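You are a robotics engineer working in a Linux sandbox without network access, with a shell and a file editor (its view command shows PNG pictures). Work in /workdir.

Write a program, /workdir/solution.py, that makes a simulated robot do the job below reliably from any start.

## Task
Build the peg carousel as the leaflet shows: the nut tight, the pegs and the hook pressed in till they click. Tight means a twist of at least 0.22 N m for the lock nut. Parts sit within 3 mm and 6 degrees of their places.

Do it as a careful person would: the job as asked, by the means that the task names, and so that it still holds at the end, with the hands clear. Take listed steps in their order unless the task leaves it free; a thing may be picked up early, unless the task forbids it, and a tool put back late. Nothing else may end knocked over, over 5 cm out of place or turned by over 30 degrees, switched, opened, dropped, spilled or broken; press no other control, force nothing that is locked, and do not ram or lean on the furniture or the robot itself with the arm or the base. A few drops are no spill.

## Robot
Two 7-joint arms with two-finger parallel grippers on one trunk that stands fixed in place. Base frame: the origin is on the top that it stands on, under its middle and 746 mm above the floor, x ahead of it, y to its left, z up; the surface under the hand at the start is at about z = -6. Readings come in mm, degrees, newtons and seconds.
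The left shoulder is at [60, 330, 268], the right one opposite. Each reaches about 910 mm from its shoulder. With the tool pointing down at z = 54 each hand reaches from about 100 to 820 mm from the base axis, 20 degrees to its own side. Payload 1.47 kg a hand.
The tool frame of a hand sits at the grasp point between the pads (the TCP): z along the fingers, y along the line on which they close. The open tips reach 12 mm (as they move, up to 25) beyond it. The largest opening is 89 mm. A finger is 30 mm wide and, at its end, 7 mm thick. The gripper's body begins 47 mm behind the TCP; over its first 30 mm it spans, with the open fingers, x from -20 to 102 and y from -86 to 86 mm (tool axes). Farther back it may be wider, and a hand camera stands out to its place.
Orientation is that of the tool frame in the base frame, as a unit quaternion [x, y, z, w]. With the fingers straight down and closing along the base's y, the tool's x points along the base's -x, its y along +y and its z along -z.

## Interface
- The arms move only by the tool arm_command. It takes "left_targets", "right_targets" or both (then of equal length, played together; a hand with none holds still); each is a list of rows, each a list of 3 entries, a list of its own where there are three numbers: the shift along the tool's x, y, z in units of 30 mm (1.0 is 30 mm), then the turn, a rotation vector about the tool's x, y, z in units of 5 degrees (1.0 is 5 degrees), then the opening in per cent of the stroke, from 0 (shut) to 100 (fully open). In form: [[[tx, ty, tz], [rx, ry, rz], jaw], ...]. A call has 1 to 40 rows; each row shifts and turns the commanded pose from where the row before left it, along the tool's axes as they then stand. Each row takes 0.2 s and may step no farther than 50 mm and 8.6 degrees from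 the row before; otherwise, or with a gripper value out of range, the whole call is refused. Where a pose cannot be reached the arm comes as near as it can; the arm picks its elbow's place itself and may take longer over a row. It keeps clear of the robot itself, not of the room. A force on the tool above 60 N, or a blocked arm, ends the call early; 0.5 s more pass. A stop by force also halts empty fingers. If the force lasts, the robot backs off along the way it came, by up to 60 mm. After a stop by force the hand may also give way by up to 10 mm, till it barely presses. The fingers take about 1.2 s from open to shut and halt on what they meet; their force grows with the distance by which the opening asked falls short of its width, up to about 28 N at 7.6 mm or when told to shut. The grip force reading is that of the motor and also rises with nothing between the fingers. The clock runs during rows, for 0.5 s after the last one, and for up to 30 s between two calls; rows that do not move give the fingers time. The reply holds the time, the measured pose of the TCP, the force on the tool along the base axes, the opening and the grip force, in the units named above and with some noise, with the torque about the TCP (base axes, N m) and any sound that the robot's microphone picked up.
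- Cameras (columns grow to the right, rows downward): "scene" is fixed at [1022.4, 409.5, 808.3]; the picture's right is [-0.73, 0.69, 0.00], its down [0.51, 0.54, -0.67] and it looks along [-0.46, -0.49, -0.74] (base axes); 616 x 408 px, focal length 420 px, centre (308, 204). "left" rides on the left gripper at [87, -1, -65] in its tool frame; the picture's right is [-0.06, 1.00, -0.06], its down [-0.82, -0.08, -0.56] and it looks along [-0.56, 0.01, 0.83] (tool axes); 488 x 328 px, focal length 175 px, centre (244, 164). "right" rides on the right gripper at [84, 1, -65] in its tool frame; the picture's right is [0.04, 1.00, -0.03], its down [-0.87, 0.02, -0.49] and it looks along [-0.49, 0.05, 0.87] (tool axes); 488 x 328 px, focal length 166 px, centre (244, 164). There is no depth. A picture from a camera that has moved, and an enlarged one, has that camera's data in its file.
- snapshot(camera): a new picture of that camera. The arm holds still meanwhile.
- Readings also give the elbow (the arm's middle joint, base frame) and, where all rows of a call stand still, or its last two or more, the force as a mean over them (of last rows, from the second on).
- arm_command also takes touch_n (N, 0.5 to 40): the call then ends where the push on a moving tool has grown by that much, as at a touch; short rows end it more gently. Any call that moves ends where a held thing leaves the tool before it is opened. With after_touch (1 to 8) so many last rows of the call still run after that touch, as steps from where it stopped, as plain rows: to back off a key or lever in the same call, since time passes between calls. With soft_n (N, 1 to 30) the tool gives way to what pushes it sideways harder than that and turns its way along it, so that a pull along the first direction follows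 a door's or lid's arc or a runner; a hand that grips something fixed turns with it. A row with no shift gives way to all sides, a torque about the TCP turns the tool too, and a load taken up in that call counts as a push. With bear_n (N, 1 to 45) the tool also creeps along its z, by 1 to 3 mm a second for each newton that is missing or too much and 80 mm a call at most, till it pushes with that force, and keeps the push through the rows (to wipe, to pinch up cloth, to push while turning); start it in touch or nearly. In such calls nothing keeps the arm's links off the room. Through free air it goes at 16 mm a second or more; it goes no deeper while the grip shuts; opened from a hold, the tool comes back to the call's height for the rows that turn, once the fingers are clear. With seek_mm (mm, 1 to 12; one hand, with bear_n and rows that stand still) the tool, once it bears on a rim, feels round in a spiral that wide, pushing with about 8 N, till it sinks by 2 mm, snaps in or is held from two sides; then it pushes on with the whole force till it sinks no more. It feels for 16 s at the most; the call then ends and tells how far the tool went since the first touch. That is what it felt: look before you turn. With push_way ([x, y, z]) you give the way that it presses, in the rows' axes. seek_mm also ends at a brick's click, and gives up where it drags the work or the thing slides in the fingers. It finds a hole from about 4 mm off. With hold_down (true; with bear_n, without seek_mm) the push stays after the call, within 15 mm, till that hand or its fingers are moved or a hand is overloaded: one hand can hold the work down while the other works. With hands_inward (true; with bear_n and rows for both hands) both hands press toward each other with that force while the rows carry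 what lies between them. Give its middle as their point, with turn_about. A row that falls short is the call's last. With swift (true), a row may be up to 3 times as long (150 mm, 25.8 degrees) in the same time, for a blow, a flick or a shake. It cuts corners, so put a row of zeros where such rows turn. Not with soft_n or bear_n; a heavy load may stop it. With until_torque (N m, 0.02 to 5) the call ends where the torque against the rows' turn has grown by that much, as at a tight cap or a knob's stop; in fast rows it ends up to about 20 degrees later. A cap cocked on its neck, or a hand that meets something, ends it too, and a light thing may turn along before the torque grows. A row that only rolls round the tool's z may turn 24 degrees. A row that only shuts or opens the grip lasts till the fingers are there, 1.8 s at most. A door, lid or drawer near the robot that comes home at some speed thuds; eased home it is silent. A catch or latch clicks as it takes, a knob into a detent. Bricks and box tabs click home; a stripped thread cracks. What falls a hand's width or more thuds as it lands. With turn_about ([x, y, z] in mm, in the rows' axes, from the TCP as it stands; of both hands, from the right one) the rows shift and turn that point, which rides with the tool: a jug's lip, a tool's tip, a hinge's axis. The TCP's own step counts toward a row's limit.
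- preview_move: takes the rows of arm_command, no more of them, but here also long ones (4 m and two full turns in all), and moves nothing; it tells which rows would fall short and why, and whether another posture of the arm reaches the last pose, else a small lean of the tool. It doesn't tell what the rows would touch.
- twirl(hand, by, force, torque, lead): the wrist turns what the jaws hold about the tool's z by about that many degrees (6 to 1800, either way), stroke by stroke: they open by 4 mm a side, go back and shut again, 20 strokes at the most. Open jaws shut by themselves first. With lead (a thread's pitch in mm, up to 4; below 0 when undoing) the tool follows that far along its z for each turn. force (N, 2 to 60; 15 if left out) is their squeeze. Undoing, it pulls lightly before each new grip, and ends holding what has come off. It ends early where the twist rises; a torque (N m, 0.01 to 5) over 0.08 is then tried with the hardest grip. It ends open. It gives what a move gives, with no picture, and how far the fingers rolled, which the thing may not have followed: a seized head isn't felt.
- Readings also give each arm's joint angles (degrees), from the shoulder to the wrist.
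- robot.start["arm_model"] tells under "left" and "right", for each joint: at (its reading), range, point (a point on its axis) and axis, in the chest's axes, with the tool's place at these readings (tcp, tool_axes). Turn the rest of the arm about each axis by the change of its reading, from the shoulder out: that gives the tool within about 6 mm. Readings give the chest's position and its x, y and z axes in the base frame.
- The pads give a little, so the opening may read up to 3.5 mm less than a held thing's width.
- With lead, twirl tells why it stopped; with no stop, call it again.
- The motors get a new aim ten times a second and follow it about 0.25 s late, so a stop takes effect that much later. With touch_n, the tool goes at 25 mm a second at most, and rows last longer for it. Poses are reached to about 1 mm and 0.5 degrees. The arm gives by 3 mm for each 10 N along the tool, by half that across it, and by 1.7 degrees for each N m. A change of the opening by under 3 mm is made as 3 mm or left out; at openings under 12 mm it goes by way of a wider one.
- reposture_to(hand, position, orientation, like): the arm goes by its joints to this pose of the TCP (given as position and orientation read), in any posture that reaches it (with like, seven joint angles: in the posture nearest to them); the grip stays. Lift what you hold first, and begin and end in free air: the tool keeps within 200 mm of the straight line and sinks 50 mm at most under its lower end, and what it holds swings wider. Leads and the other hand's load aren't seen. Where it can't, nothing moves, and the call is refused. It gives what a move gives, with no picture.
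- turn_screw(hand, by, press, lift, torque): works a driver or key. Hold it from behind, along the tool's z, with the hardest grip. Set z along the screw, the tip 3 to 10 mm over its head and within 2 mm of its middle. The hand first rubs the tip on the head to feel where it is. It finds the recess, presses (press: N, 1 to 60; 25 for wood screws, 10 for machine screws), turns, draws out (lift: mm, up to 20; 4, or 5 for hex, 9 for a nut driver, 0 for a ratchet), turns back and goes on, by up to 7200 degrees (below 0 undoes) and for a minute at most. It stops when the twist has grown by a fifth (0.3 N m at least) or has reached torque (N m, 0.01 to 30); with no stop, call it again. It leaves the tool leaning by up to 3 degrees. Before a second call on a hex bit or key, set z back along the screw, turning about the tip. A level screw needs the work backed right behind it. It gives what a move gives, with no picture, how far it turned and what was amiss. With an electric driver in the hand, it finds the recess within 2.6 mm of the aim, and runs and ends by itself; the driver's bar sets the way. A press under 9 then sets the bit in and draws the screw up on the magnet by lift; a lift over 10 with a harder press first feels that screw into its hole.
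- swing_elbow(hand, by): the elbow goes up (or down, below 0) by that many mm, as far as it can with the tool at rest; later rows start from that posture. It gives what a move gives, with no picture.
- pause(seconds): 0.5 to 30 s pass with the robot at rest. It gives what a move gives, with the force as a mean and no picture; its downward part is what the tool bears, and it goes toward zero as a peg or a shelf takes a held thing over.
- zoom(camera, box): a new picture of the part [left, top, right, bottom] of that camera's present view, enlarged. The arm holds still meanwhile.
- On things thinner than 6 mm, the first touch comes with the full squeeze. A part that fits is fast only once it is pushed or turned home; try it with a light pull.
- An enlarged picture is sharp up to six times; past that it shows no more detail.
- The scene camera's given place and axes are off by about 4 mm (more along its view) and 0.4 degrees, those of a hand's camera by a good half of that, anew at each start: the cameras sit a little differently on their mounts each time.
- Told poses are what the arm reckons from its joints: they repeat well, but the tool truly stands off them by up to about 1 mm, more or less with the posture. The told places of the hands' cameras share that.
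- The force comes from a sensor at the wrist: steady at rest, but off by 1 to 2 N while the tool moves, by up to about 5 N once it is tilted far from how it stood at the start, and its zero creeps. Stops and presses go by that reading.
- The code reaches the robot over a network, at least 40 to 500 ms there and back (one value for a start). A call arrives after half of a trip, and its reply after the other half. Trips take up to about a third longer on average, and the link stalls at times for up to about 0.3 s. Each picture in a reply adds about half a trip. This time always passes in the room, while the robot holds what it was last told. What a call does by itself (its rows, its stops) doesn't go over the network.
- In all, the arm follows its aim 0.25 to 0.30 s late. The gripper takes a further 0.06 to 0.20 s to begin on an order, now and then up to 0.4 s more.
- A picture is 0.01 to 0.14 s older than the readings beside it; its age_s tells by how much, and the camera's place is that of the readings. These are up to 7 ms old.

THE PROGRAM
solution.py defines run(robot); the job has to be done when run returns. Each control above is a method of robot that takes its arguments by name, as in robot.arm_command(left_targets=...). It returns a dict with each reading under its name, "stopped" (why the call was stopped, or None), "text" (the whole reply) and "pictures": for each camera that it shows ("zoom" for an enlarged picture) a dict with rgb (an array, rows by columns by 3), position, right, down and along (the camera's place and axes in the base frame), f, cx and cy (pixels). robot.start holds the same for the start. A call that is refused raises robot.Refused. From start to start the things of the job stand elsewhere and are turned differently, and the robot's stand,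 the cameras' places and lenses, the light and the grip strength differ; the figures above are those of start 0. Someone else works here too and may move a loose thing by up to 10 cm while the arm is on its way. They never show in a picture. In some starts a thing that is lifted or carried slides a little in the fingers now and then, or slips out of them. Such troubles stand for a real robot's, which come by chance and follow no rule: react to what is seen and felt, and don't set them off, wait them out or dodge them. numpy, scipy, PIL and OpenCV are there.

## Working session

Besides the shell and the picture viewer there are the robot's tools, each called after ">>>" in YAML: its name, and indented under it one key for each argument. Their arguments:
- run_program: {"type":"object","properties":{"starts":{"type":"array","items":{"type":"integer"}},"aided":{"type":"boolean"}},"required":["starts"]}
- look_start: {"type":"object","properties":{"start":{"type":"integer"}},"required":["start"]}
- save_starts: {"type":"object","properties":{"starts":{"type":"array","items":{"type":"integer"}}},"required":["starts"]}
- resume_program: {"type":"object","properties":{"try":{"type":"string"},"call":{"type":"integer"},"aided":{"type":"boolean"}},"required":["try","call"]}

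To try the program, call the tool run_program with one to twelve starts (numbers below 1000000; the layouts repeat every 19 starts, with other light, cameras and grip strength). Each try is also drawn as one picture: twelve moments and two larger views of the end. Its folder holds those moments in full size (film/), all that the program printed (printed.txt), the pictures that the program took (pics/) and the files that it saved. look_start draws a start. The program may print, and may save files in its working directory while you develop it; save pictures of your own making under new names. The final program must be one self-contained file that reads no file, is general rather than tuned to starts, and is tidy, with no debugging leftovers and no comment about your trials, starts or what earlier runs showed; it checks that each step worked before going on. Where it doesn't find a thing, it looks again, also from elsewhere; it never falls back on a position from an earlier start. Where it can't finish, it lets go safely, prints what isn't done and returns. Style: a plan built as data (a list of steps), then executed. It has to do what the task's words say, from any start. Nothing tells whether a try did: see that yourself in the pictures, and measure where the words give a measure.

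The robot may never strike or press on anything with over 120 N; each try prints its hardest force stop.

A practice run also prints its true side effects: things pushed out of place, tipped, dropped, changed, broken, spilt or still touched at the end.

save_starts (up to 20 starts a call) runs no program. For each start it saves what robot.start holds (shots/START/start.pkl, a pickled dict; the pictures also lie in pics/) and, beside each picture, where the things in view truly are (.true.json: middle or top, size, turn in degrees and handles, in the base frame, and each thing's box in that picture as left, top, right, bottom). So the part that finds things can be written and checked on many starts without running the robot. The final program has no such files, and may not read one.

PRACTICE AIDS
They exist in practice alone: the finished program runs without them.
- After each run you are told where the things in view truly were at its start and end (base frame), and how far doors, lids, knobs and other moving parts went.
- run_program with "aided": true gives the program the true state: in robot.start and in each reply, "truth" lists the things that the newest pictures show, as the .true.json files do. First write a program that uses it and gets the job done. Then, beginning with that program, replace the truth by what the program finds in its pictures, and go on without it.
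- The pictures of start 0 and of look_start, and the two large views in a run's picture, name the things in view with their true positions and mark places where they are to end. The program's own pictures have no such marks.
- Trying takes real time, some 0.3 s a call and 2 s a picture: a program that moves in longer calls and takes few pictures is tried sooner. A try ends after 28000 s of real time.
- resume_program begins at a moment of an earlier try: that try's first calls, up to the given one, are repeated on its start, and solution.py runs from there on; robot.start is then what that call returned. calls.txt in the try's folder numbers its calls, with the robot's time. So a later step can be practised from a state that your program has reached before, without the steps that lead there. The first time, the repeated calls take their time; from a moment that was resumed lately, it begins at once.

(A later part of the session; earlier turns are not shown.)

```bash
cd /workdir; sed -n 1,240p src/i_cell.py
```

```text
# ---------------------------------------------------------------- the robot at work

# Areas of the board, as ranges of x and y: its two halves, and the nooks in which a part can hide.
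HALVES = (((-30, 420), (-205, 240)), ((-460, 30), (-205, 240)))
NOOKS = (((-140, 140), (-140, 140)), ((140, 360), (-110, 30)), ((140, 360), (40, 210)))
NUT_STROKE, TIGHT = 240, 0.22
WIGGLE = [angle * np.eye(6)[axis] for axis in (4, 3, 5, 4) for angle in (2, 0, -2, -2, 0, 2)]


class Cell:
    """Both hands, and what they can do."""

    def __init__(self, robot):
        self.link = Link(robot)
        self.hands = [Hand(self.link, side) for side in ("left", "right")]
        self.scene = self.planner = None
        self.expected = sum(kind.count for kind in KINDS)

    def set_board(self, board):
        self.scene = Scene(board)
        self.planner = Planner(self.scene, self.hands)
        for hand in self.hands:
            hand.walls = BEYOND.at(board)

    # ------------------------------------------------------------ moving

    def travel(self, hand, goal):
        """Takes a hand to a pose in free air, by way of its post if there is no other."""
        hand.leave()
        if not (self.swing(hand, goal) or self.swing(hand, self.post(hand)) and self.swing(hand, goal)):
            raise Trouble(f"the {hand.side} arm has no free way")

    def swing(self, hand, goal):
        """Swings an arm to a pose; tells whether there was a way."""
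        if norm(untwist(inv(hand.pose) @ goal)) > 12:
            route = self.planner.route(hand, goal)
            if route is None:
                return False
            hand.settle(route[0], 6)
            hand.jump(*route[1:])
        hand.settle(goal, 3)
        return True

    def post(self, hand):
        """The pose, out of the other hand's way, from which a hand watches the carousel."""
        things, angles = self.scene.things(), lattice((490, 450, 410), (78, 66, 90, 102), (58, 50, 42))
        tools = np.array([hand.facing(self.scene.board[:3, 3], *some) for some in angles * (1, hand.sign, 1)])
        gaps = np.minimum(hand.postures(tools, things)[1], room(things, tools, hand.width) / 2)
        return tools[np.argmin(np.abs(angles - angles[0]) @ (0.03, 0.05, 0.1) + 8 * nearness(gaps, 8) + 99 * (gaps <= 0))]

    def retire(self, hand):
        """Takes a hand to its post. If it has no way there, the other goes first, or else it feels its way a little."""
        other, post = self.planner.other(hand), self.post(hand)
        hand.leave()
        if not (self.swing(hand, post) or self.swing(other, self.post(other)) and self.swing(hand, post)):
            toward = (post - hand.pose)[:3, 3]
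            hand.move(pose(60 * toward / max(norm(toward), 60)) @ hand.pose, touch_n=5)
        self.travel(hand, post)

    def make_way(self, hand):
        self.retire(self.planner.other(hand))

    def stand_clear(self):
        for hand in self.hands:
            hand.leave()
        for hand in sorted(self.hands, key=lambda hand: -hand.sign * hand.pose[1, 3]):
            self.retire(hand)

    # ------------------------------------------------------------ looking

    def find_hub(self):
        """Looks for the hub's white top, from where the hands are and then from farther out."""
        middle = np.array([550, 0, -6 - TABLE_TOP])
        for ahead, hand in product((0, 70, 70), self.hands):
            hand.settle(shift(ahead, 0.3 * ahead * hand.sign) @ hand.pose, 3)
            photo = hand.photograph(middle[None], margin=1000)
            quality, board = spot_hub(photo, middle, 380, 2, range(60, 120, 10))
            note(1, 'hub spotted', quality, board[:3, 3])
            if quality > 0.78:
                self.set_board(board)
                return self.stand_clear()
        raise Trouble("the hub is not in view")

    def calibrate(self):
        """Fits the hub's pose, and the errors of both cameras and both arms, to pictures from many sides."""
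        near, sightings = self.scene.hub[:3, 3], []
        for k, hand in enumerate(self.hands):
            outward, whites = heading(near - hand.shoulder), []
            views = [hand.facing(near, distance, outward + hand.sign * azimuth, polar)
                     for distance, azimuth, polar in ((230, 120, 55), (180, 110, 20), (230, 0, -15), (180, -110, 20))]
            for view in views + [self.post(hand)]:
                if np.isfinite(hand.effort(view, self.scene.things())[0]):
                    self.travel(hand, view)
                    photo = hand.photograph(near[None], margin=55)
                    T, white, quality = measure_hub(photo, near)
                    note(2, 'sighting', quality)
                    if quality > 0.75:
                        sightings.append((k, photo.T, inv(photo.T) @ T))
                        whites.append(white)
            if len(whites) < 3:
                raise Trouble(f"the {hand.side} camera does not show the hub clearly")
            hand.white = np.median(whites, 0)

        def unpack(x):
            return pose(x[:3]) @ turn(z=x[3]), [(pose(v[:3]), twist(v[3:])) for v in x[4:].reshape(2, 9)]

        def misfit(x):
            board, errors = unpack(x)
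            left = np.array([untwist(inv(board) @ errors[k][0] @ camera @ errors[k][1] @ seen)
                             for k, camera, seen in sightings])
            left[:, 5] = wrap(left[:, 5], 60)
            return np.r_[(left / (0.4, 0.4, 0.4, 0.5, 0.5, 0.15)).ravel(),
                         x[4:] / np.tile((0.5, 0.5, 0.5, 2, 2, 6, 0.25, 0.25, 0.25), 2)]

        first = sightings[0][1] @ sightings[0][2]
        fit = least_squares(misfit, np.r_[first[:3, 3], heading(first[:, 0]), np.zeros(18)])
        note(1, 'calibrated', fit.x, fit.fun.std())
        board, errors = unpack(fit.x)
        self.set_board(board)
        for hand, error in zip(self.hands, errors):
            hand.arm_error, hand.camera_error = error

    def look(self, hand, points, distance, count, tiles=1):
        """Photos of the points from several sides."""
        self.make_way(hand)
        hand.leave()
        hand.open(STROKE)
        photos = []
        for _ in range(count):
            self.travel(hand, self.planner.vantage(hand, points, distance, photos))
            photos.append(hand.photograph(points, tiles, 25))
        return photos

    def watch(self, points):
        """A photo of the points by each hand, from where it is."""
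        return [hand.photograph(points).behind(self.planner.other(hand).shape) for hand in self.hands]

    def survey(self, *areas):
        """Looks over areas of the board, checks the loose parts known there and finds the others."""
        scene, albums = self.scene, []
        for area in areas:
            low, high = np.transpose(area)
            hand, size = self.hands[int(sum(area[0]) < 0)], norm(high - low)
            floor = apply(scene.board, lattice(*np.linspace(low + 25, high - 25, 15).T, [MAT_TOP + 8]))
            albums.append(self.look(hand, floor[scene.jig.distance(floor) > 2], 130 + 0.4 * size, 4, 1 + int(size > 400)))
            if hand.wood is None:
                hand.white, hand.wood = learn_palette(scene.board, [photo.behind(scene.jig) for photo in albums[-1]])
            for photo in albums[-1]:
                photo.white, photo.wood = hand.white, hand.wood
        if scene.furniture is None:
            photos = sum(albums, [])
            scene.furniture = [find_leaflet(scene.board, photos)]
            scene.furniture += find_cloth(scene.board, [photo.behind(scene.solids) for photo in photos])
        for area, photos in zip(areas, albums):
            region = box(*area, 200).at(scene.board)
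            for part in [part for part in scene.loose if region.distance(part.middle) < 0]:
                scene.confirm(part, photos)
            photos = [photo.behind(scene.things(*scene.loose)) for photo in photos]
            note(1, 'survey', area, keep=(area, photos, scene))
            scene.loose += find_racked(scene.board, photos, scene.parts)
            for kind in (HOOK, ARM, YELLOW, RED, NUT):
                scene.loose += search(kind, scene, area, photos)
        note(1, 'found', [sum(part.kind is kind for part in scene.parts) for kind in KINDS])

    def survey_round(self, part):
        x, y, _ = apply(inv(self.scene.board), part.middle)
        self.survey(((x - 140, x + 140), np.clip((y - 140, y + 140), *HALVES[0][1])))

    def take_stock(self, kind):
        """Searches on as long as a part has gone missing or none of this kind is at hand."""
        scene = self.scene
        for area in NOOKS + HALVES:
            if len(scene.parts) < self.expected or not any(part.kind is kind for part in scene.loose):
                self.survey(area)
        self.expected = len(scene.parts)

    def follow(self, part, photos, **options):
        """Updates a loose part's pose and tells how it has changed."""
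        before = part.T
        if not self.scene.confirm(part, photos, **options):
            self.survey_round(part)
            raise Trouble(f"the {part.kind.name} is no longer where it was seen")
        return part.T @ inv(before)

    def examine(self, part):
        """Takes a close look at a part that lies about."""
        if not part.racked:
            self.follow(part, self.look(self.planner.by_side(part)[0], part.skin[::4], 210, 2))

    def check_seat(self, part, spoke):
        """Tells whether a part sits in its seat, and if so counts it as built in."""
        scene, kind = self.scene, part.kind
        photos = self.watch(np.r_[part.skin, scene.hub_corners])
        T = scene.refit(part, photos, slack=(2, 2, 4, 3, 3, 4), shape=kind.top)
        if T is None or abs(T[2, 3] - part.T[2, 3]) > 4:
            return False
        scene.built[kind, spoke] = part
        scene.inspect(photos)
        return True

    def check_grip(self, hand, photos):
        """Measures how the load lies in the fingers."""
        load, tool = hand.load, hand.pose
        play = 5 if load.pinch.is_round else 1
        T = self.scene.refit(Part(load.kind, tool @ load.T), photos, slack=(5, 0.6, 5, play, 15, play),
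                             reaches=(9, 7, 5, 3, 2, 1.5, 1), pivot=tool @ pose((load.T @ load.pinch.frame)[:3, 3]))
        if T is None:
            raise Trouble(f"the {load.kind.name} does not lie in the fingers as it was taken")
        load.T = inv(tool) @ T

    # ------------------------------------------------------------ handling

    def take(self, part, reach):
        """Picks a loose part up, and returns the hand that holds it."""
        hand, middle = reach.hand, part.middle
        note(1, 'take', part.kind.name, apply(inv(self.scene.board), middle), hand.side, 'cost', reach.cost, 'w', reach.load.pinch.width, reach.opening, 'tilt', arccos(-reach.way[-1][2, 2]), len(reach.way), len(reach.exit), truth=part)
        part.misses += 1
        self.make_way(hand)
        self.travel(hand, reach.way[0])
        hand.open(reach.opening)
        change = self.follow(part, [hand.photograph(part.skin)], slack=(4, 4, 0.05, 0.05, 0.05, 6), pivot=pose(middle))
        if norm(part.middle - middle) > 5:
            raise Trouble(f"the {part.kind.name} has been moved")
        hand.enter(change @ reach.way)
        hand.grasp(part, reach.load.pinch)
        self.scene.loose.remove(part)
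        hand.exit = list(change @ reach.exit)
        hand.leave()
        return hand

    def fetch(self, part, seat=None):
        """Looks at a part and picks it up; if it lies badly, frees it instead."""
        self.examine(part)
        reach = self.planner.pick(part, seat)
        if reach is None or (part.misses > 2 and not part.racked):
            part.misses = 0 if reach else part.misses + 1
            self.free(part)
        return self.take(part, reach)
```

```bash
cd /workdir; sed -n 241,470p src/i_cell.py
```

```text
    def free(self, part):
        """Does one thing toward getting at a part: lays a neighbour aside, or rakes the part into the open."""
        planner, name = self.planner, part.kind.name
        neighbour = planner.in_the_way(part, Planner.pick)
        raking = None if neighbour else planner.raking(part)
        if raking:
            self.rake(part, *raking)
            raise Trouble(f"the {name} had to be raked out first")
        neighbour = neighbour or planner.in_the_way(part, Planner.raking)
        if neighbour is None:
            raise Trouble(f"the fingers cannot get at the {name}")
        self.examine(neighbour)
        reach = planner.pick(neighbour)
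        if reach:
            self.put_down(self.take(neighbour, reach))
        raise Trouble(f"a {neighbour.kind.name} lay in the way of the {name}")

    def rake(self, part, hand, way, reach):
        """Draws a part along with the shut fingers, or with an arm borrowed from the hub."""
        note(1, 'rake', part.kind.name, hand.side, bool(reach), (inv(self.scene.board) @ way)[2:, :3, 3])
        if reach:
            arm = Part(ARM, self.scene.built.pop(RAKE).T, racked=True)
            self.scene.loose.append(arm)
            self.take(arm, reach)
            self.check_grip(hand, self.watch(apply(hand.pose, hand.load.skin)))
            way = way @ reach.load.T @ inv(hand.load.T)
        self.make_way(hand)
        self.travel(hand, way[0])
        if not reach:
            hand.open(0)
        hand.enter(way[:4])
        hand.move(way[4], touch_n=6)
        hand.exit[0] = way[1] @ inv(way[4]) @ hand.pose
        hand.leave()
        if reach:
            self.put_down(hand)
        self.survey_round(part)

    def hand_over(self, giver, seat):
        """Passes the load to the other hand, which takes it so that it can seat it."""
        load, meeting = giver.load, self.planner.meeting(giver, giver.load, seat)
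        if meeting is None:
            raise Trouble(f"the {load.kind.name} has to be taken anew")
        place, reach = meeting
        taker, planned = reach.hand, Part(load.kind, place @ load.T)
        note(1, 'handover', apply(inv(self.scene.board), place[:3, 3]), place[:3, 2], reach.way[0][:3, 2], reach.cost)
        self.travel(giver, place)
        taker.open(reach.opening)
        self.travel(taker, reach.way[0])
        self.check_grip(giver, self.watch(planned.skin))
        part = Part(load.kind, giver.pose @ load.T)
        way = part.T @ inv(planned.T) @ reach.way
        if room(giver.shape, way, reach.opening).min() < 0:
            raise Trouble(f"the {load.kind.name} has slid too far to be passed on")
        taker.enter(way)
        taker.grasp(part, reach.load.pinch)
        giver.open(load.pinch.width + OPENINGS[0])
        taker.exit, giver.exit = [], [giver.pose @ shift(z=-STANDOFF)]
        giver.leave()
        return taker

    def put_down(self, hand):
        """Lays the load on a free spot of the mat."""
        hand.leave()
        self.make_way(hand)
        load, tool = hand.load, self.planner.resting(hand, hand.load)
        self.travel(hand, shift(z=60) @ tool)
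        hand.exit = [hand.pose]
        hand.move(shift(z=-1) @ tool, touch_n=3)
        self.scene.loose.append(Part(load.kind, hand.pose @ load.T))
        hand.open(load.pinch.width + OPENINGS[0])
        hand.leave()

    def insert(self, hand, spoke):
        """Lowers the load into its seat and lets it go."""
        scene, load, kind = self.scene, hand.load, hand.load.kind
        place = self.planner.seating(hand, load, scene.seat(kind, spoke))
        if place is None:
            raise Trouble(f"the {kind.name} cannot be seated as it is held")
        spin, clicks = inv(scene.seat(kind, spoke)) @ place, self.link.clicks

        def above(height):
            return shift(z=height) @ scene.seat(kind, spoke) @ spin @ inv(load.T)

        def height():
            return (hand.pose @ load.T - scene.seat(kind, spoke))[2, 3]

        self.make_way(hand)
        self.travel(hand, above(kind.entry + 18))
        photos = self.watch(np.r_[apply(hand.pose, load.skin), apply(place, kind.skin), scene.hub_corners])
        self.check_grip(hand, photos)
        scene.inspect([photo.behind(load.bulk.at(hand.pose)) for photo in photos])
        hand.settle(above(kind.entry + 3), 0.35, touch_n=4)
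        hand.exit = [above(max(kind.entry, 15) + HOVER)]
        hand.move(above(-0.5), touch_n=4)
        note(1, 'lowered', height(), (hand.pose @ load.T - scene.seat(kind, spoke))[:2, 3], hand.reading('contact_force'))
        down = (-hand.pose[2, :3]).tolist()
        if height() > 2:
            hand.play(np.zeros((5, 6)), bear_n=9, push_way=down, **({"seek_mm": 4} if height() > 0.6 * kind.entry else {}))
            note(1, 'sought', height(), (hand.pose @ load.T - scene.seat(kind, spoke))[:2, 3])
        if 2 < height() < kind.entry - 4:
            hand.play(WIGGLE, bear_n=14, push_way=down)
            note(1, 'wiggled', height(), (hand.pose @ load.T - scene.seat(kind, spoke))[:2, 3])
        if height() > 4:
            raise Trouble(f"the {kind.name} does not go into its seat")
        hand.open(load.pinch.width + RELEASE)
        hand.leave()
        if not self.check_seat(Part(kind, scene.seat(kind, spoke) @ spin, clicked=self.link.clicks > clicks), spoke):
            raise Trouble(f"the {kind.name} does not sit in its seat")

    # ------------------------------------------------------------ the steps of the job

    def place(self, kind, spoke=0):
        """Fetches a part and sets it into its seat, unless it is there already."""
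        scene = self.scene
        if len(scene.parts) < self.expected and (kind, spoke) not in scene.built:
            self.stand_clear()
            self.check_seat(Part(kind, scene.seat(kind, spoke)), spoke)
        if (kind, spoke) in scene.built:
            return
        self.take_stock(kind)
        wanted, seat = [part for part in scene.loose if part.kind is kind], scene.seat(kind, spoke)
        if not wanted:
            raise Trouble(f"no {kind.name} is to be seen")
        hand = self.fetch(self.planner.easiest(wanted), seat)
        if self.planner.seating(hand, hand.load, seat) is None:
            hand = self.hand_over(hand, seat)
        self.insert(hand, spoke)

    def uncover(self):
        """Frees the parts that lie too far under the rack for the fingers, while an arm can still serve as a rake."""
        scene = self.scene
        self.place(*RAKE)
        self.take_stock(NUT)
        for part in scene.loose:
            if not part.racked and scene.jig.distance(part.skin + (0, 0, 48)).min() < 0:
                self.examine(part)
                if not self.planner.without(scene.loose).pick(part):
                    self.free(part)

    def tighten(self):
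        """One hand keeps the carousel from turning while the other screws the nut down and twists it tight."""
        scene, nut = self.scene, self.scene.built[NUT, 0]
        hand, middle, astride = self.planner.screwing()
        helper = self.planner.other(hand)
        note(1, 'screwing', hand.side, arccos(-astride[2, 2]), apply(inv(scene.board), astride[:3, 3]))
        self.make_way(hand)
        self.travel(hand, shift(z=HOVER) @ middle @ turn(z=-NUT_STROKE / 2))
        self.travel(helper, astride @ shift(z=-STANDOFF))
        helper.open(38)
        helper.enter([helper.pose, astride])
        helper.open(26.5)
        hand.exit, met = [hand.pose], False
        left = (nut.T[2, 3] - scene.hub[2, 3] - NUT_HOME) / LEAD * 360
        while not met and left > -900:
            start = middle @ turn(z=-NUT_STROKE / 2)
            hand.open(46)
            hand.roll(-NUT_STROKE / 2 - untwist(inv(middle) @ hand.pose)[5], 24)
            hand.settle(start, 1, touch_n=5)
            zero = hand.reading("torque")[2]
            hand.open(0)
            if abs(hand.width - 35) > 3:
                raise Trouble("the fingers do not hold the nut by its knob")
            met = hand.roll(NUT_STROKE, 24 if left > 2 * NUT_STROKE else 6, bear_n=3, until_torque=0.12)
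            left -= NUT_STROKE
            middle[2, 3] = hand.pose[2, 3]
            note(1, 'stroke', left, middle[2, 3] - scene.hub[2, 3] - 5 - tip(36), helper.reading('contact_force'))
        tight = hand.wrench(1.45 * TIGHT, zero) > 1.15 * TIGHT
        hand.open(46)
        helper.open(38)
        hand.exit = [shift(z=HOVER) @ hand.pose]
        self.stand_clear()
        photos = self.watch(apply(scene.hub, lattice((-120, 120), (-120, 120), [0])))
        nut.T = scene.hub @ shift(z=NUT_HOME + 1)
        scene.inspect(photos)
        T = scene.refit(nut, photos, slack=(1, 1, 6, 0.1, 0.1, 0.1))
        if T is not None:
            nut.T = T
        if not tight or nut.T[2, 3] - scene.hub[2, 3] > NUT_HOME + 2:
            raise Trouble("the nut is not down and tight")

    def press(self, kind, spoke=0):
        """Presses a part in with the fingertips till it clicks. Outer pegs would tip the carousel: it is held down."""
        scene, part = self.scene, self.scene.built[kind, spoke]
        if part.clicked:
            return
        stands = self.planner.pressing(part, [scene.built[YELLOW, (spoke + k) % 6] for k in (2, 3, 4) if kind is RED])
        if len(stands) == 1:
            self.make_way(stands[0][0])
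        else:
            self.stand_clear()
        planned = [rest.T for _, rest, _ in stands]
        for hand, _, tool in stands:
            self.travel(hand, shift(z=HOVER + 45 * (kind is HOOK)) @ tool)
            hand.open(22 * (kind is HOOK))
        scene.inspect(self.watch(np.concatenate([arm.skin for arm in scene.arms.values()])))
        clicks = self.link.clicks
        for (hand, rest, tool), before in zip(stands, planned):
            tool = pose(rest.T[:3, 3] - before[:3, 3]) @ tool
            hand.enter([hand.pose, shift(z=2) @ tool])
            hand.open(0)
            hand.move(shift(z=-4) @ tool, touch_n=3)
            if rest is not part:
                hand.play(np.zeros((3, 6)), bear_n=14, hold_down=True, push_way=(hand.plumb @ tool[:3, :3]).tolist())
        for force in (16, 28, 40):
            hand.move(pose(45 * hand.plumb) @ hand.pose, touch_n=force)
            note(1, 'pressed', force, (hand.pose - tool)[:3, 3], [h.reading('contact_force') for h in self.hands])
            part.clicked = self.link.clicks > clicks
            if part.clicked:
                break
        hand.open(22 * (kind is HOOK))
        for hand, _, _ in reversed(stands):
            hand.leave()
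        if not part.clicked:
            raise Trouble(f"the {kind.name} did not click")

    def recover(self):
        """After a trouble: both hands back to free air, and empty."""
        for hand in sorted(self.hands, key=lambda hand: hand.load is not None):
            if hand.load is None and hand.jaw == 0 and hand.width > 2:
                hand.open(hand.width + OPENINGS[0])
            hand.leave()
        for hand in self.hands:
            if hand.load:
                self.put_down(hand)
```

```bash
cd /workdir; head -14 runs/019_start15/log.txt | cut -c1-260; echo; sed -n 1,66p runs/019_start10/log.txt | cut -c1-260 | tail -24; echo; sed -n 60,80p runs/019_start12/log.txt | cut -c1-260; cat tmp/r1.py; cat dev/lib.py
```

```text
   0    0   ==== STEP 0 find the hub t 0.00
   0    1   hub spotted 0.90 [494.0 62.0 66.0]
   2    2       repost l 0  [487.4 370.1 325.8] F [1.20 1.00 0.00] Tz -0.13 w 88.70 J [-68, -1, 43, 107, 34, 92, 60]  
   5    3       repost r 0  [557.2 -241.6 324.0] F [0.30 -0.30 -0.10] Tz 0.03 w 88.70 J [-5, 11, -1, 93, 35, 90, 66]  
   5    3   ==== STEP 1 measure the hub t 7.80
   9    3   
   9    3   TROUBLE measure the hub: the left arm has no free way
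  12    3   
  12    3   TROUBLE measure the hub: the left arm has no free way
  16    3   
  16    3   TROUBLE measure the hub: the left arm has no free way
  20    3   
  20    3   TROUBLE measure the hub: the left arm has no free way
  24    3   

  67   61       repost r 0  [574.1 -274.6 326.7] F [-0.60 0.00 0.10] Tz -0.04 w 88.70 J [-11, 15, 1, 86, 34, 93, 65]  
  68   62       repost l 0  [460.4 166.8 307.6] F [-0.10 -0.50 0.40] Tz 0.01 w 88.70 J [29, -14, 0, 122, -18, 67, 35]  
  72   67       repost l 0  [442.4 375.5 237.1] F [-0.10 -0.50 0.10] Tz 0.00 w 88.70 J [-11, -19, 0, 135, 10, 60, 103]  
  77   72       repost l 0  [678.2 314.0 237.2] F [0.40 -0.20 0.00] Tz 0.00 w 88.70 J [-1, 40, 1, 56, 4, 91, 29]  
  83   77       repost l 0  [381.5 140.4 237.3] F [0.40 -0.30 0.00] Tz 0.01 w 88.70 J [34, -22, 1, 138, -10, 59, -109]  
  87   82       repost l 0  [571.2 323.2 330.7] F [-0.10 -0.20 0.00] Tz 0.01 w 88.70 J [-14, 17, 0, 82, 33, 98, 61]  
  90   83       repost r 0  [464.6 -215.2 306.7] F [0.20 0.40 0.00] Tz -0.05 w 88.70 J [24, -13, 2, 121, -23, 72, 94]  
  95   88       repost r 0  [419.8 14.7 222.8] F [0.00 0.80 -0.20] Tz -0.13 w 88.70 J [66, 18, 0, 105, -49, 85, 68]  
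  98   93   split [66.2 18.1 -0.90 105.7 -49.8 85.0 68.4] [-87.5 -27.8 25.2 165.2 46.7 100.4 131.0] [419.3 15.1 222.7] [284.0 -332.3 168.4] [252.2 -336.7 171.6]
 101   94       repost r 0  [283.7 -332.4 168.0] F [-0.60 -0.40 0.00] Tz -0.02 w 88.70 J [-9, -5, 11, 135, -1, 92, 99]  
 101   95   split [-9.50 -5.00 11.2 135.7 -1.60 92.5 99.8] [-87.5 -27.8 25.2 165.2 46.7 100.4 131.0] [283.2 -332.0 167.9] [224.3 -324.4 169.8] [252.2 -336.7 171.6]
 102   96       repost r 0  [225.1 -325.0 169.6] F [-0.80 -0.50 0.20] Tz -0.08 w 88.70 J [-47, -16, 16, 150, 22, 96, 115]  
 102   97   split [-47.0 -16.0 16.5 150.4 22.5 96.2 115.7] [-87.5 -27.8 25.2 165.2 46.7 100.4 131.0] [224.6 -324.6 169.5] [231.9 -320.6 171.9] [252.2 -336.7 171.6]
 102   97   
 102   97   TROUBLE find the parts: reposture_to was refused: it found no way there; nothing moved
 104   98       repost r 0  [574.4 -274.1 327.8] F [-0.50 0.10 0.30] Tz -0.03 w 88.70 J [-11, 15, 1, 86, 34, 93, 66]  
 106   99       repost l 0  [460.2 166.7 308.4] F [0.00 0.10 0.20] Tz -0.01 w 88.70 J [30, -14, 0, 122, -18, 67, 35]  
 110  104       repost l 0  [442.1 376.0 238.1] F [0.20 -0.30 0.40] Tz -0.01 w 88.70 J [-11, -19, 0, 135, 10, 60, 103]  
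 115  109       repost l 0  [678.2 314.4 236.8] F [-0.10 0.20 0.00] Tz 0.01 w 88.70 J [-1, 40, 1, 56, 4, 91, 29]  
 120  114       repost l 0  [381.8 139.6 238.0] F [0.70 0.00 0.50] Tz 0.00 w 88.70 J [34, -22, 1, 138, -9, 59, -110]  
 125  119       repost l 0  [571.4 323.1 331.1] F [0.40 -0.70 0.40] Tz -0.06 w 88.70 J [-14, 17, -1, 82, 33, 98, 62]  
 127  120       repost r 0  [464.6 -215.4 307.3] F [0.10 0.60 -0.30] Tz -0.06 w 88.70 J [25, -13, 2, 120, -23, 73, 94]  
 131  125       repost r 0  [419.2 16.1 222.2] F [0.00 1.20 -0.20] Tz -0.15 w 88.70 J [65, 18, 0, 105, -50, 85, 68]  
 133  130   split [65.7 18.3 -0.20 105.5 -50.0 85.3 68.7] [-87.5 -27.8 25.2 165.2 46.7 100.4 131.0] [418.7 16.5 222.1] [283.9 -332.3 168.7] [252.2 -336.7 171.6]

 154  126       repost l 0  [388.8 11.1 214.7] F [-0.50 -0.30 0.30] Tz 0.02 w 88.80 J [60, -4, 4, 136, -67, 60, 62]  
 158  131       repost l 0  [424.9 317.5 236.0] F [-0.60 -0.20 0.00] Tz 0.01 w 88.80 J [-2, -24, 0, 140, 10, 59, 112]  
 162  136       repost l 0  [604.3 14.7 235.3] F [-0.10 0.10 0.20] Tz -0.01 w 88.80 J [31, 45, 1, 49, -5, 94, -27]  
 166  141       repost l 0  [563.2 265.8 326.7] F [-0.60 -0.40 -0.70] Tz 0.04 w 88.80 J [-9, 13, 0, 89, 34, 92, 65]  
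 168  142       repost r 0  [459.8 -270.2 300.7] F [-0.10 -0.10 -0.20] Tz 0.03 w 88.80 J [17, -18, 2, 127, -23, 69, 88]  
 172  147       repost r 0  [409.1 -48.3 214.7] F [-0.10 0.00 -0.10] Tz 0.04 w 88.80 J [61, 8, 1, 120, -52, 80, 70]  
 179  152       repost r 0  [565.6 -328.8 330.2] F [-0.30 0.10 -0.10] Tz -0.02 w 88.80 J [-16, 16, 1, 84, 33, 97, 61]  
 181  152   
 181  152   TROUBLE find the parts: the right arm has no free way
 184  153       repost l 0  [537.4 182.0 295.4] F [-0.30 -0.20 -0.20] Tz 0.00 w 88.80 J [22, -6, 1, 118, -22, 56, 64]  
 187  158       repost l 0  [389.3 11.1 214.5] F [-0.30 -0.20 -0.10] Tz 0.01 w 88.80 J [60, -4, 4, 136, -67, 60, 63]  
 191  163       repost l 0  [425.2 317.9 236.3] F [-0.50 -0.20 -0.30] Tz 0.01 w 88.80 J [-3, -24, 0, 140, 10, 59, 111]  
 196  168       repost l 0  [604.6 14.8 235.6] F [-0.20 0.20 0.70] Tz 0.00 w 88.80 J [30, 44, 2, 49, -6, 94, -27]  
 200  173       repost l 0  [562.8 265.9 326.5] F [-1.00 -0.30 -0.20] Tz 0.07 w 88.80 J [-8, 12, 0, 90, 35, 92, 65]  
 202  174       repost r 0  [459.8 -270.7 300.5] F [0.00 -0.10 -0.20] Tz 0.02 w 88.80 J [17, -19, 2, 127, -23, 68, 88]  
 205  179       repost r 0  [409.4 -49.2 214.1] F [-0.10 -0.60 -0.30] Tz 0.09 w 88.80 J [62, 7, 0, 120, -52, 80, 70]  
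 213  184       repost r 0  [565.8 -328.7 330.6] F [-0.40 0.00 0.00] Tz -0.03 w 88.80 J [-16, 16, 1, 84, 33, 97, 61]  
 215  184   
 215  184   TROUBLE find the parts: the right arm has no free way
 218  185       repost l 0  [537.5 181.7 295.6] F [-0.30 0.00 0.30] Tz -0.01 w 88.80 J [23, -6, 1, 118, -22, 56, 64]  
 222  190       repost l 0  [389.5 11.4 214.5] F [-0.20 0.20 0.10] Tz -0.03 w 88.80 J [61, -4, 4, 136, -67, 60, 63]  
import sys; sys.path.insert(0,'/workdir/dev')
from lib import *
c=failed(sys.argv[1]); B=c.scene.board
for h in c.hands:
    o=c.planner.obstacles(h)
    print(h.side,apply(inv(B),h.pose[:3,3]),(inv(B)@h.pose)[:3,2],np.degrees(h.joints),h.load and h.load.kind.name,h.width,len(h.exit),'room',room(o,h.pose,h.width,h.load),h.arm_room(o,h.joints[None]),h.postures(h.pose,o)[1], o.distance(h.limbs(h.joints[None]),99)-LIMB,h.walls.distance(h.limbs(h.joints[None]),200).min()-LIMB)
    p=c.post(h); print('  post',apply(inv(B),p[:3,3]),room(o,p,h.width),h.postures(p,o)[1],bool(c.planner.route(h,p)))
    if h.load:
        g=shift(z=60)@c.planner.resting(h,h.load); print('  rest',apply(inv(B),g[:3,3]),(inv(B)@g)[:3,2],np.degrees(h.postures(g,o)[0]),h.postures(g,o)[1],room(o,g,h.width,h.load),bool(c.planner.route(h,g)))
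import glob,pickle,sys,time,os,traceback
for _f in sorted(glob.glob('/workdir/src/*.py')): exec(compile(open(_f).read(),_f,'exec'))
from PIL import Image
VERBOSE=0
def note(level,*a):
    if level<=VERBOSE: print(*[np.round(x,2) if isinstance(x,(float,np.floating,np.ndarray)) else x for x in a])
np.set_printoptions(suppress=True,linewidth=170,precision=2)
DATA={int(f.split('start')[1].split('/')[0]):f for f in sorted(glob.glob('/workdir/runs/01[234]_*/data.pkl'))}
def save(ims,f,cols,scale=1):
    w=max(i.shape[1] for i in ims);h=max(i.shape[0] for i in ims)
    M=np.zeros((h*((len(ims)+cols-1)//cols),w*cols,3),np.uint8)
    for i,m in enumerate(ims): M[h*(i//cols):h*(i//cols)+m.shape[0],w*(i%cols):w*(i%cols)+m.shape[1]]=m
    if scale!=1: M=cv2.resize(M,None,fx=scale,fy=scale,interpolation=cv2.INTER_AREA if scale<1 else cv2.INTER_CUBIC)
    Image.fromarray(M).save('/workdir/tmp/'+f)
def draw(im,ph,shape,col=(0,255,0),k=1):
    for c in ph.project(shape.corners): cv2.polylines(im,[np.int32(cv2.convexHull(np.float32((c+.5)*k-.5))*8)],True,col,1,cv2.LINE_AA,3)
    return im
def stitch(tiles,fix=np.eye(4),base=np.zeros(3),**kw):
    p=tiles[0]; t=[q['rgb'] for q in tiles]
    rgb=np.vstack([np.hstack(t[:2]),np.hstack(t[2:])]) if len(t)==4 else t[0]
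    return Photo(rgb,p['f'],(p['cx'],p['cy']),pose(base)@camera_pose(p)@fix,**kw)
def load(st):
    d=pickle.load(open(DATA[st],'rb')); x,W=pickle.load(open('/workdir/tmp/cal.pkl','rb'))[st]
    B=pose(x[:3])@turn(z=x[3]); P={'left':[],'right':[],'cal':[]}
    for o in d['out']:
        if o[0] in('survey','cal'):
            h=int(o[1]=='right'); scr=union(JIG.at(B),union(PALM[:3],fingers(STROKE)).at(o[2]))
            P[o[1] if o[0]=='survey' else 'cal'].append(stitch(o[3],twist(x[4+6*h:10+6*h]),x[16+3*h:19+3*h],white=W[h],screens=scr))
        if o[0]=='scene': P['scene']=stitch(o[3])
    for h in('left','right'):
        def seen(pts):
            pts=apply(B,pts); return np.concatenate([sample(ph.rgb,[ph.project(pts)])[0][ph.sees(pts)] for ph in P[h]])
        m=np.median(seen([(x,y,MAT_TOP) for x in range(-300,301,10) for y in range(-120,121,20)]),0)
        for q in P[h]: q.white=np.float32(q.white[1]*m/m[1]*[1.045,1,0.95])
        w=np.percentile(tint(np.log(seen([(x,y,TABLE_TOP) for x in range(-380,381,10) for y in (-175,-155)])/q.white+.05),'yellow'),70)
        for q in P[h]: q.wood=w
    return B,P,d
def ortho(ph,T,x0,x1,y0,y1,s,grid=0,img=None):
    X,Y=np.meshgrid(np.arange(x0,x1,1/s),np.arange(y1,y0,-1/s))
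    im=sample(ph.rgb if img is None else img,ph.project(apply(T,np.stack([X,Y,0*X],-1)))); ov=im.copy()
    if grid:
        for v in range(int(np.ceil(x0/grid))*grid,int(x1),grid): u=int(round((v-x0)*s)); cv2.line(ov,(u,0),(u,len(X)),(0,255,0),1); cv2.putText(im,str(v),(u+1,12),0,.35,(255,0,255),1)
        for v in range(int(np.ceil(y0/grid))*grid,int(y1),grid): u=int(round((y1-v)*s)); cv2.line(ov,(0,u),(X.shape[1],u),(0,255,0),1); cv2.putText(im,str(v),(1,u-2),0,.35,(255,0,255),1)
    return cv2.addWeighted(im,.75,ov,.25,0)
def closeup(ph,kind,T,size=110,px=380,score=False):
    c=apply(T,kind.middle); k=px/size/ph.scale(c); u=ph.project(c); M=np.array([[k,0,px/2-k*u[0]],[0,k,px/2-k*u[1]]])
    im=cv2.warpAffine(np.uint8(np.dstack([ph.score(kind.colour)*255]*3)) if score else ph.rgb,M,(px,px),flags=cv2.INTER_CUBIC)
    pts,n=silhouette(kind.shape,1.7,T,ph)
    if len(pts):
        off,dep=find_edges(ph.layers(kind.colour),ph.project(pts),n,1.5*ph.scale(c))
        for p,o,e in zip(ph.project(pts)*k+M[:,2],off/ph.scale(c),dep): cv2.circle(im,np.int32(p*8),6,(0,255,0) if e>.25 and abs(o)<1.2 else (255,0,255),-1,cv2.LINE_AA,3)
    return im
_t=open('/workdir/dev/tail.py').read(); import io,zlib; _G=globals()
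exec(_t[_t.index('class _P'):_t.index('def note')])
def note(level,*a,**k):
    if level<=VERBOSE: print(*[np.round(x,2) if isinstance(x,(float,np.floating,np.ndarray)) else x for x in a])
def records(f):
    with open(f,'rb') as h:
        while True:
            try: yield pickle.load(h)
            except EOFError: return
def state(run,step):
    rec=[x for x in records('/workdir/runs/%s/states.bin'%run) if x[0]==step][-1]
    link=Link.__new__(Link); c,link.readings=_loads(rec[2],link); link.clicks=0; return c
def kept(run,n): return _loads(next(islice(records('/workdir/runs/%s/keeps.bin'%run),n,None))[1])
def put(c,h,T):
    Q,ok=h.chain.solve(T); assert ok[0]
    c.link.readings.update({h.side+'_position':T[:3,3],h.side+'_orientation':Rotation.from_matrix(T[:3,:3]).as_quat(),h.side+'_joint angles':np.degrees(Q[0])})
def failed(name):
    link=Link.__new__(Link); c,link.readings=_loads(open('/workdir/tmp/fail%s.bin'%name,'rb').read(),link); link.clicks=0; return c
def latest(st,step=3):
    rs=[r for r in sorted(glob.glob('/workdir/runs/*_start*/states.bin')) if int(r.split('_start')[1].split('/')[0])%19==st and any(x[0]==step for x in records(r))]
    return rs[-1].split('/')[-2] if rs else None
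def refurnish(c,run): c.scene.furniture=[Shape(*x) for x in pickle.load(open('/workdir/tmp/fur%d.pkl'%(int(run.split('start')[1])%19),'rb'))]
_kept=kept
@lru_cache(None)
def woods(run):
    W={}
    for k in (0,1):
        _,photos,sc=_kept(run,k)
        wood=np.concatenate([p.at(p.rgb,apply(sc.board,lattice(range(-380,381,10),(-175,-155),[TABLE_TOP]))) for p in photos])
        W[float(photos[0].white[0])]=np.median(chroma(wood/photos[0].white),0)
    return W
def patch(run,x):
    if run<'019':
        for p in (x[1] if len(x)==3 else x[3]): p.wood=woods(run)[float(p.white[0])]
    return x
def kept(run,n): return patch(run,_kept(run,n))
def allkept(run):
    for n,(name,b) in enumerate(records('/workdir/runs/%s/keeps.bin'%run)): yield n,name,patch(run,_loads(b))

_state=state
def state(run,step):
    c=_state(run,step)
    if run<'019' and c.scene:
        for h in c.hands:
            h.walls=BEYOND.at(c.scene.board)
            if step>2: h.wood=woods(run)[float(h.white[0])]
    return c
def fresh(st):
    run=latest(st); c=state(run,3)
    if run<'019': refurnish(c,run); c.scene.loose=_loads(open('/workdir/tmp/loose%d.bin'%st,'rb').read())
    return c
```

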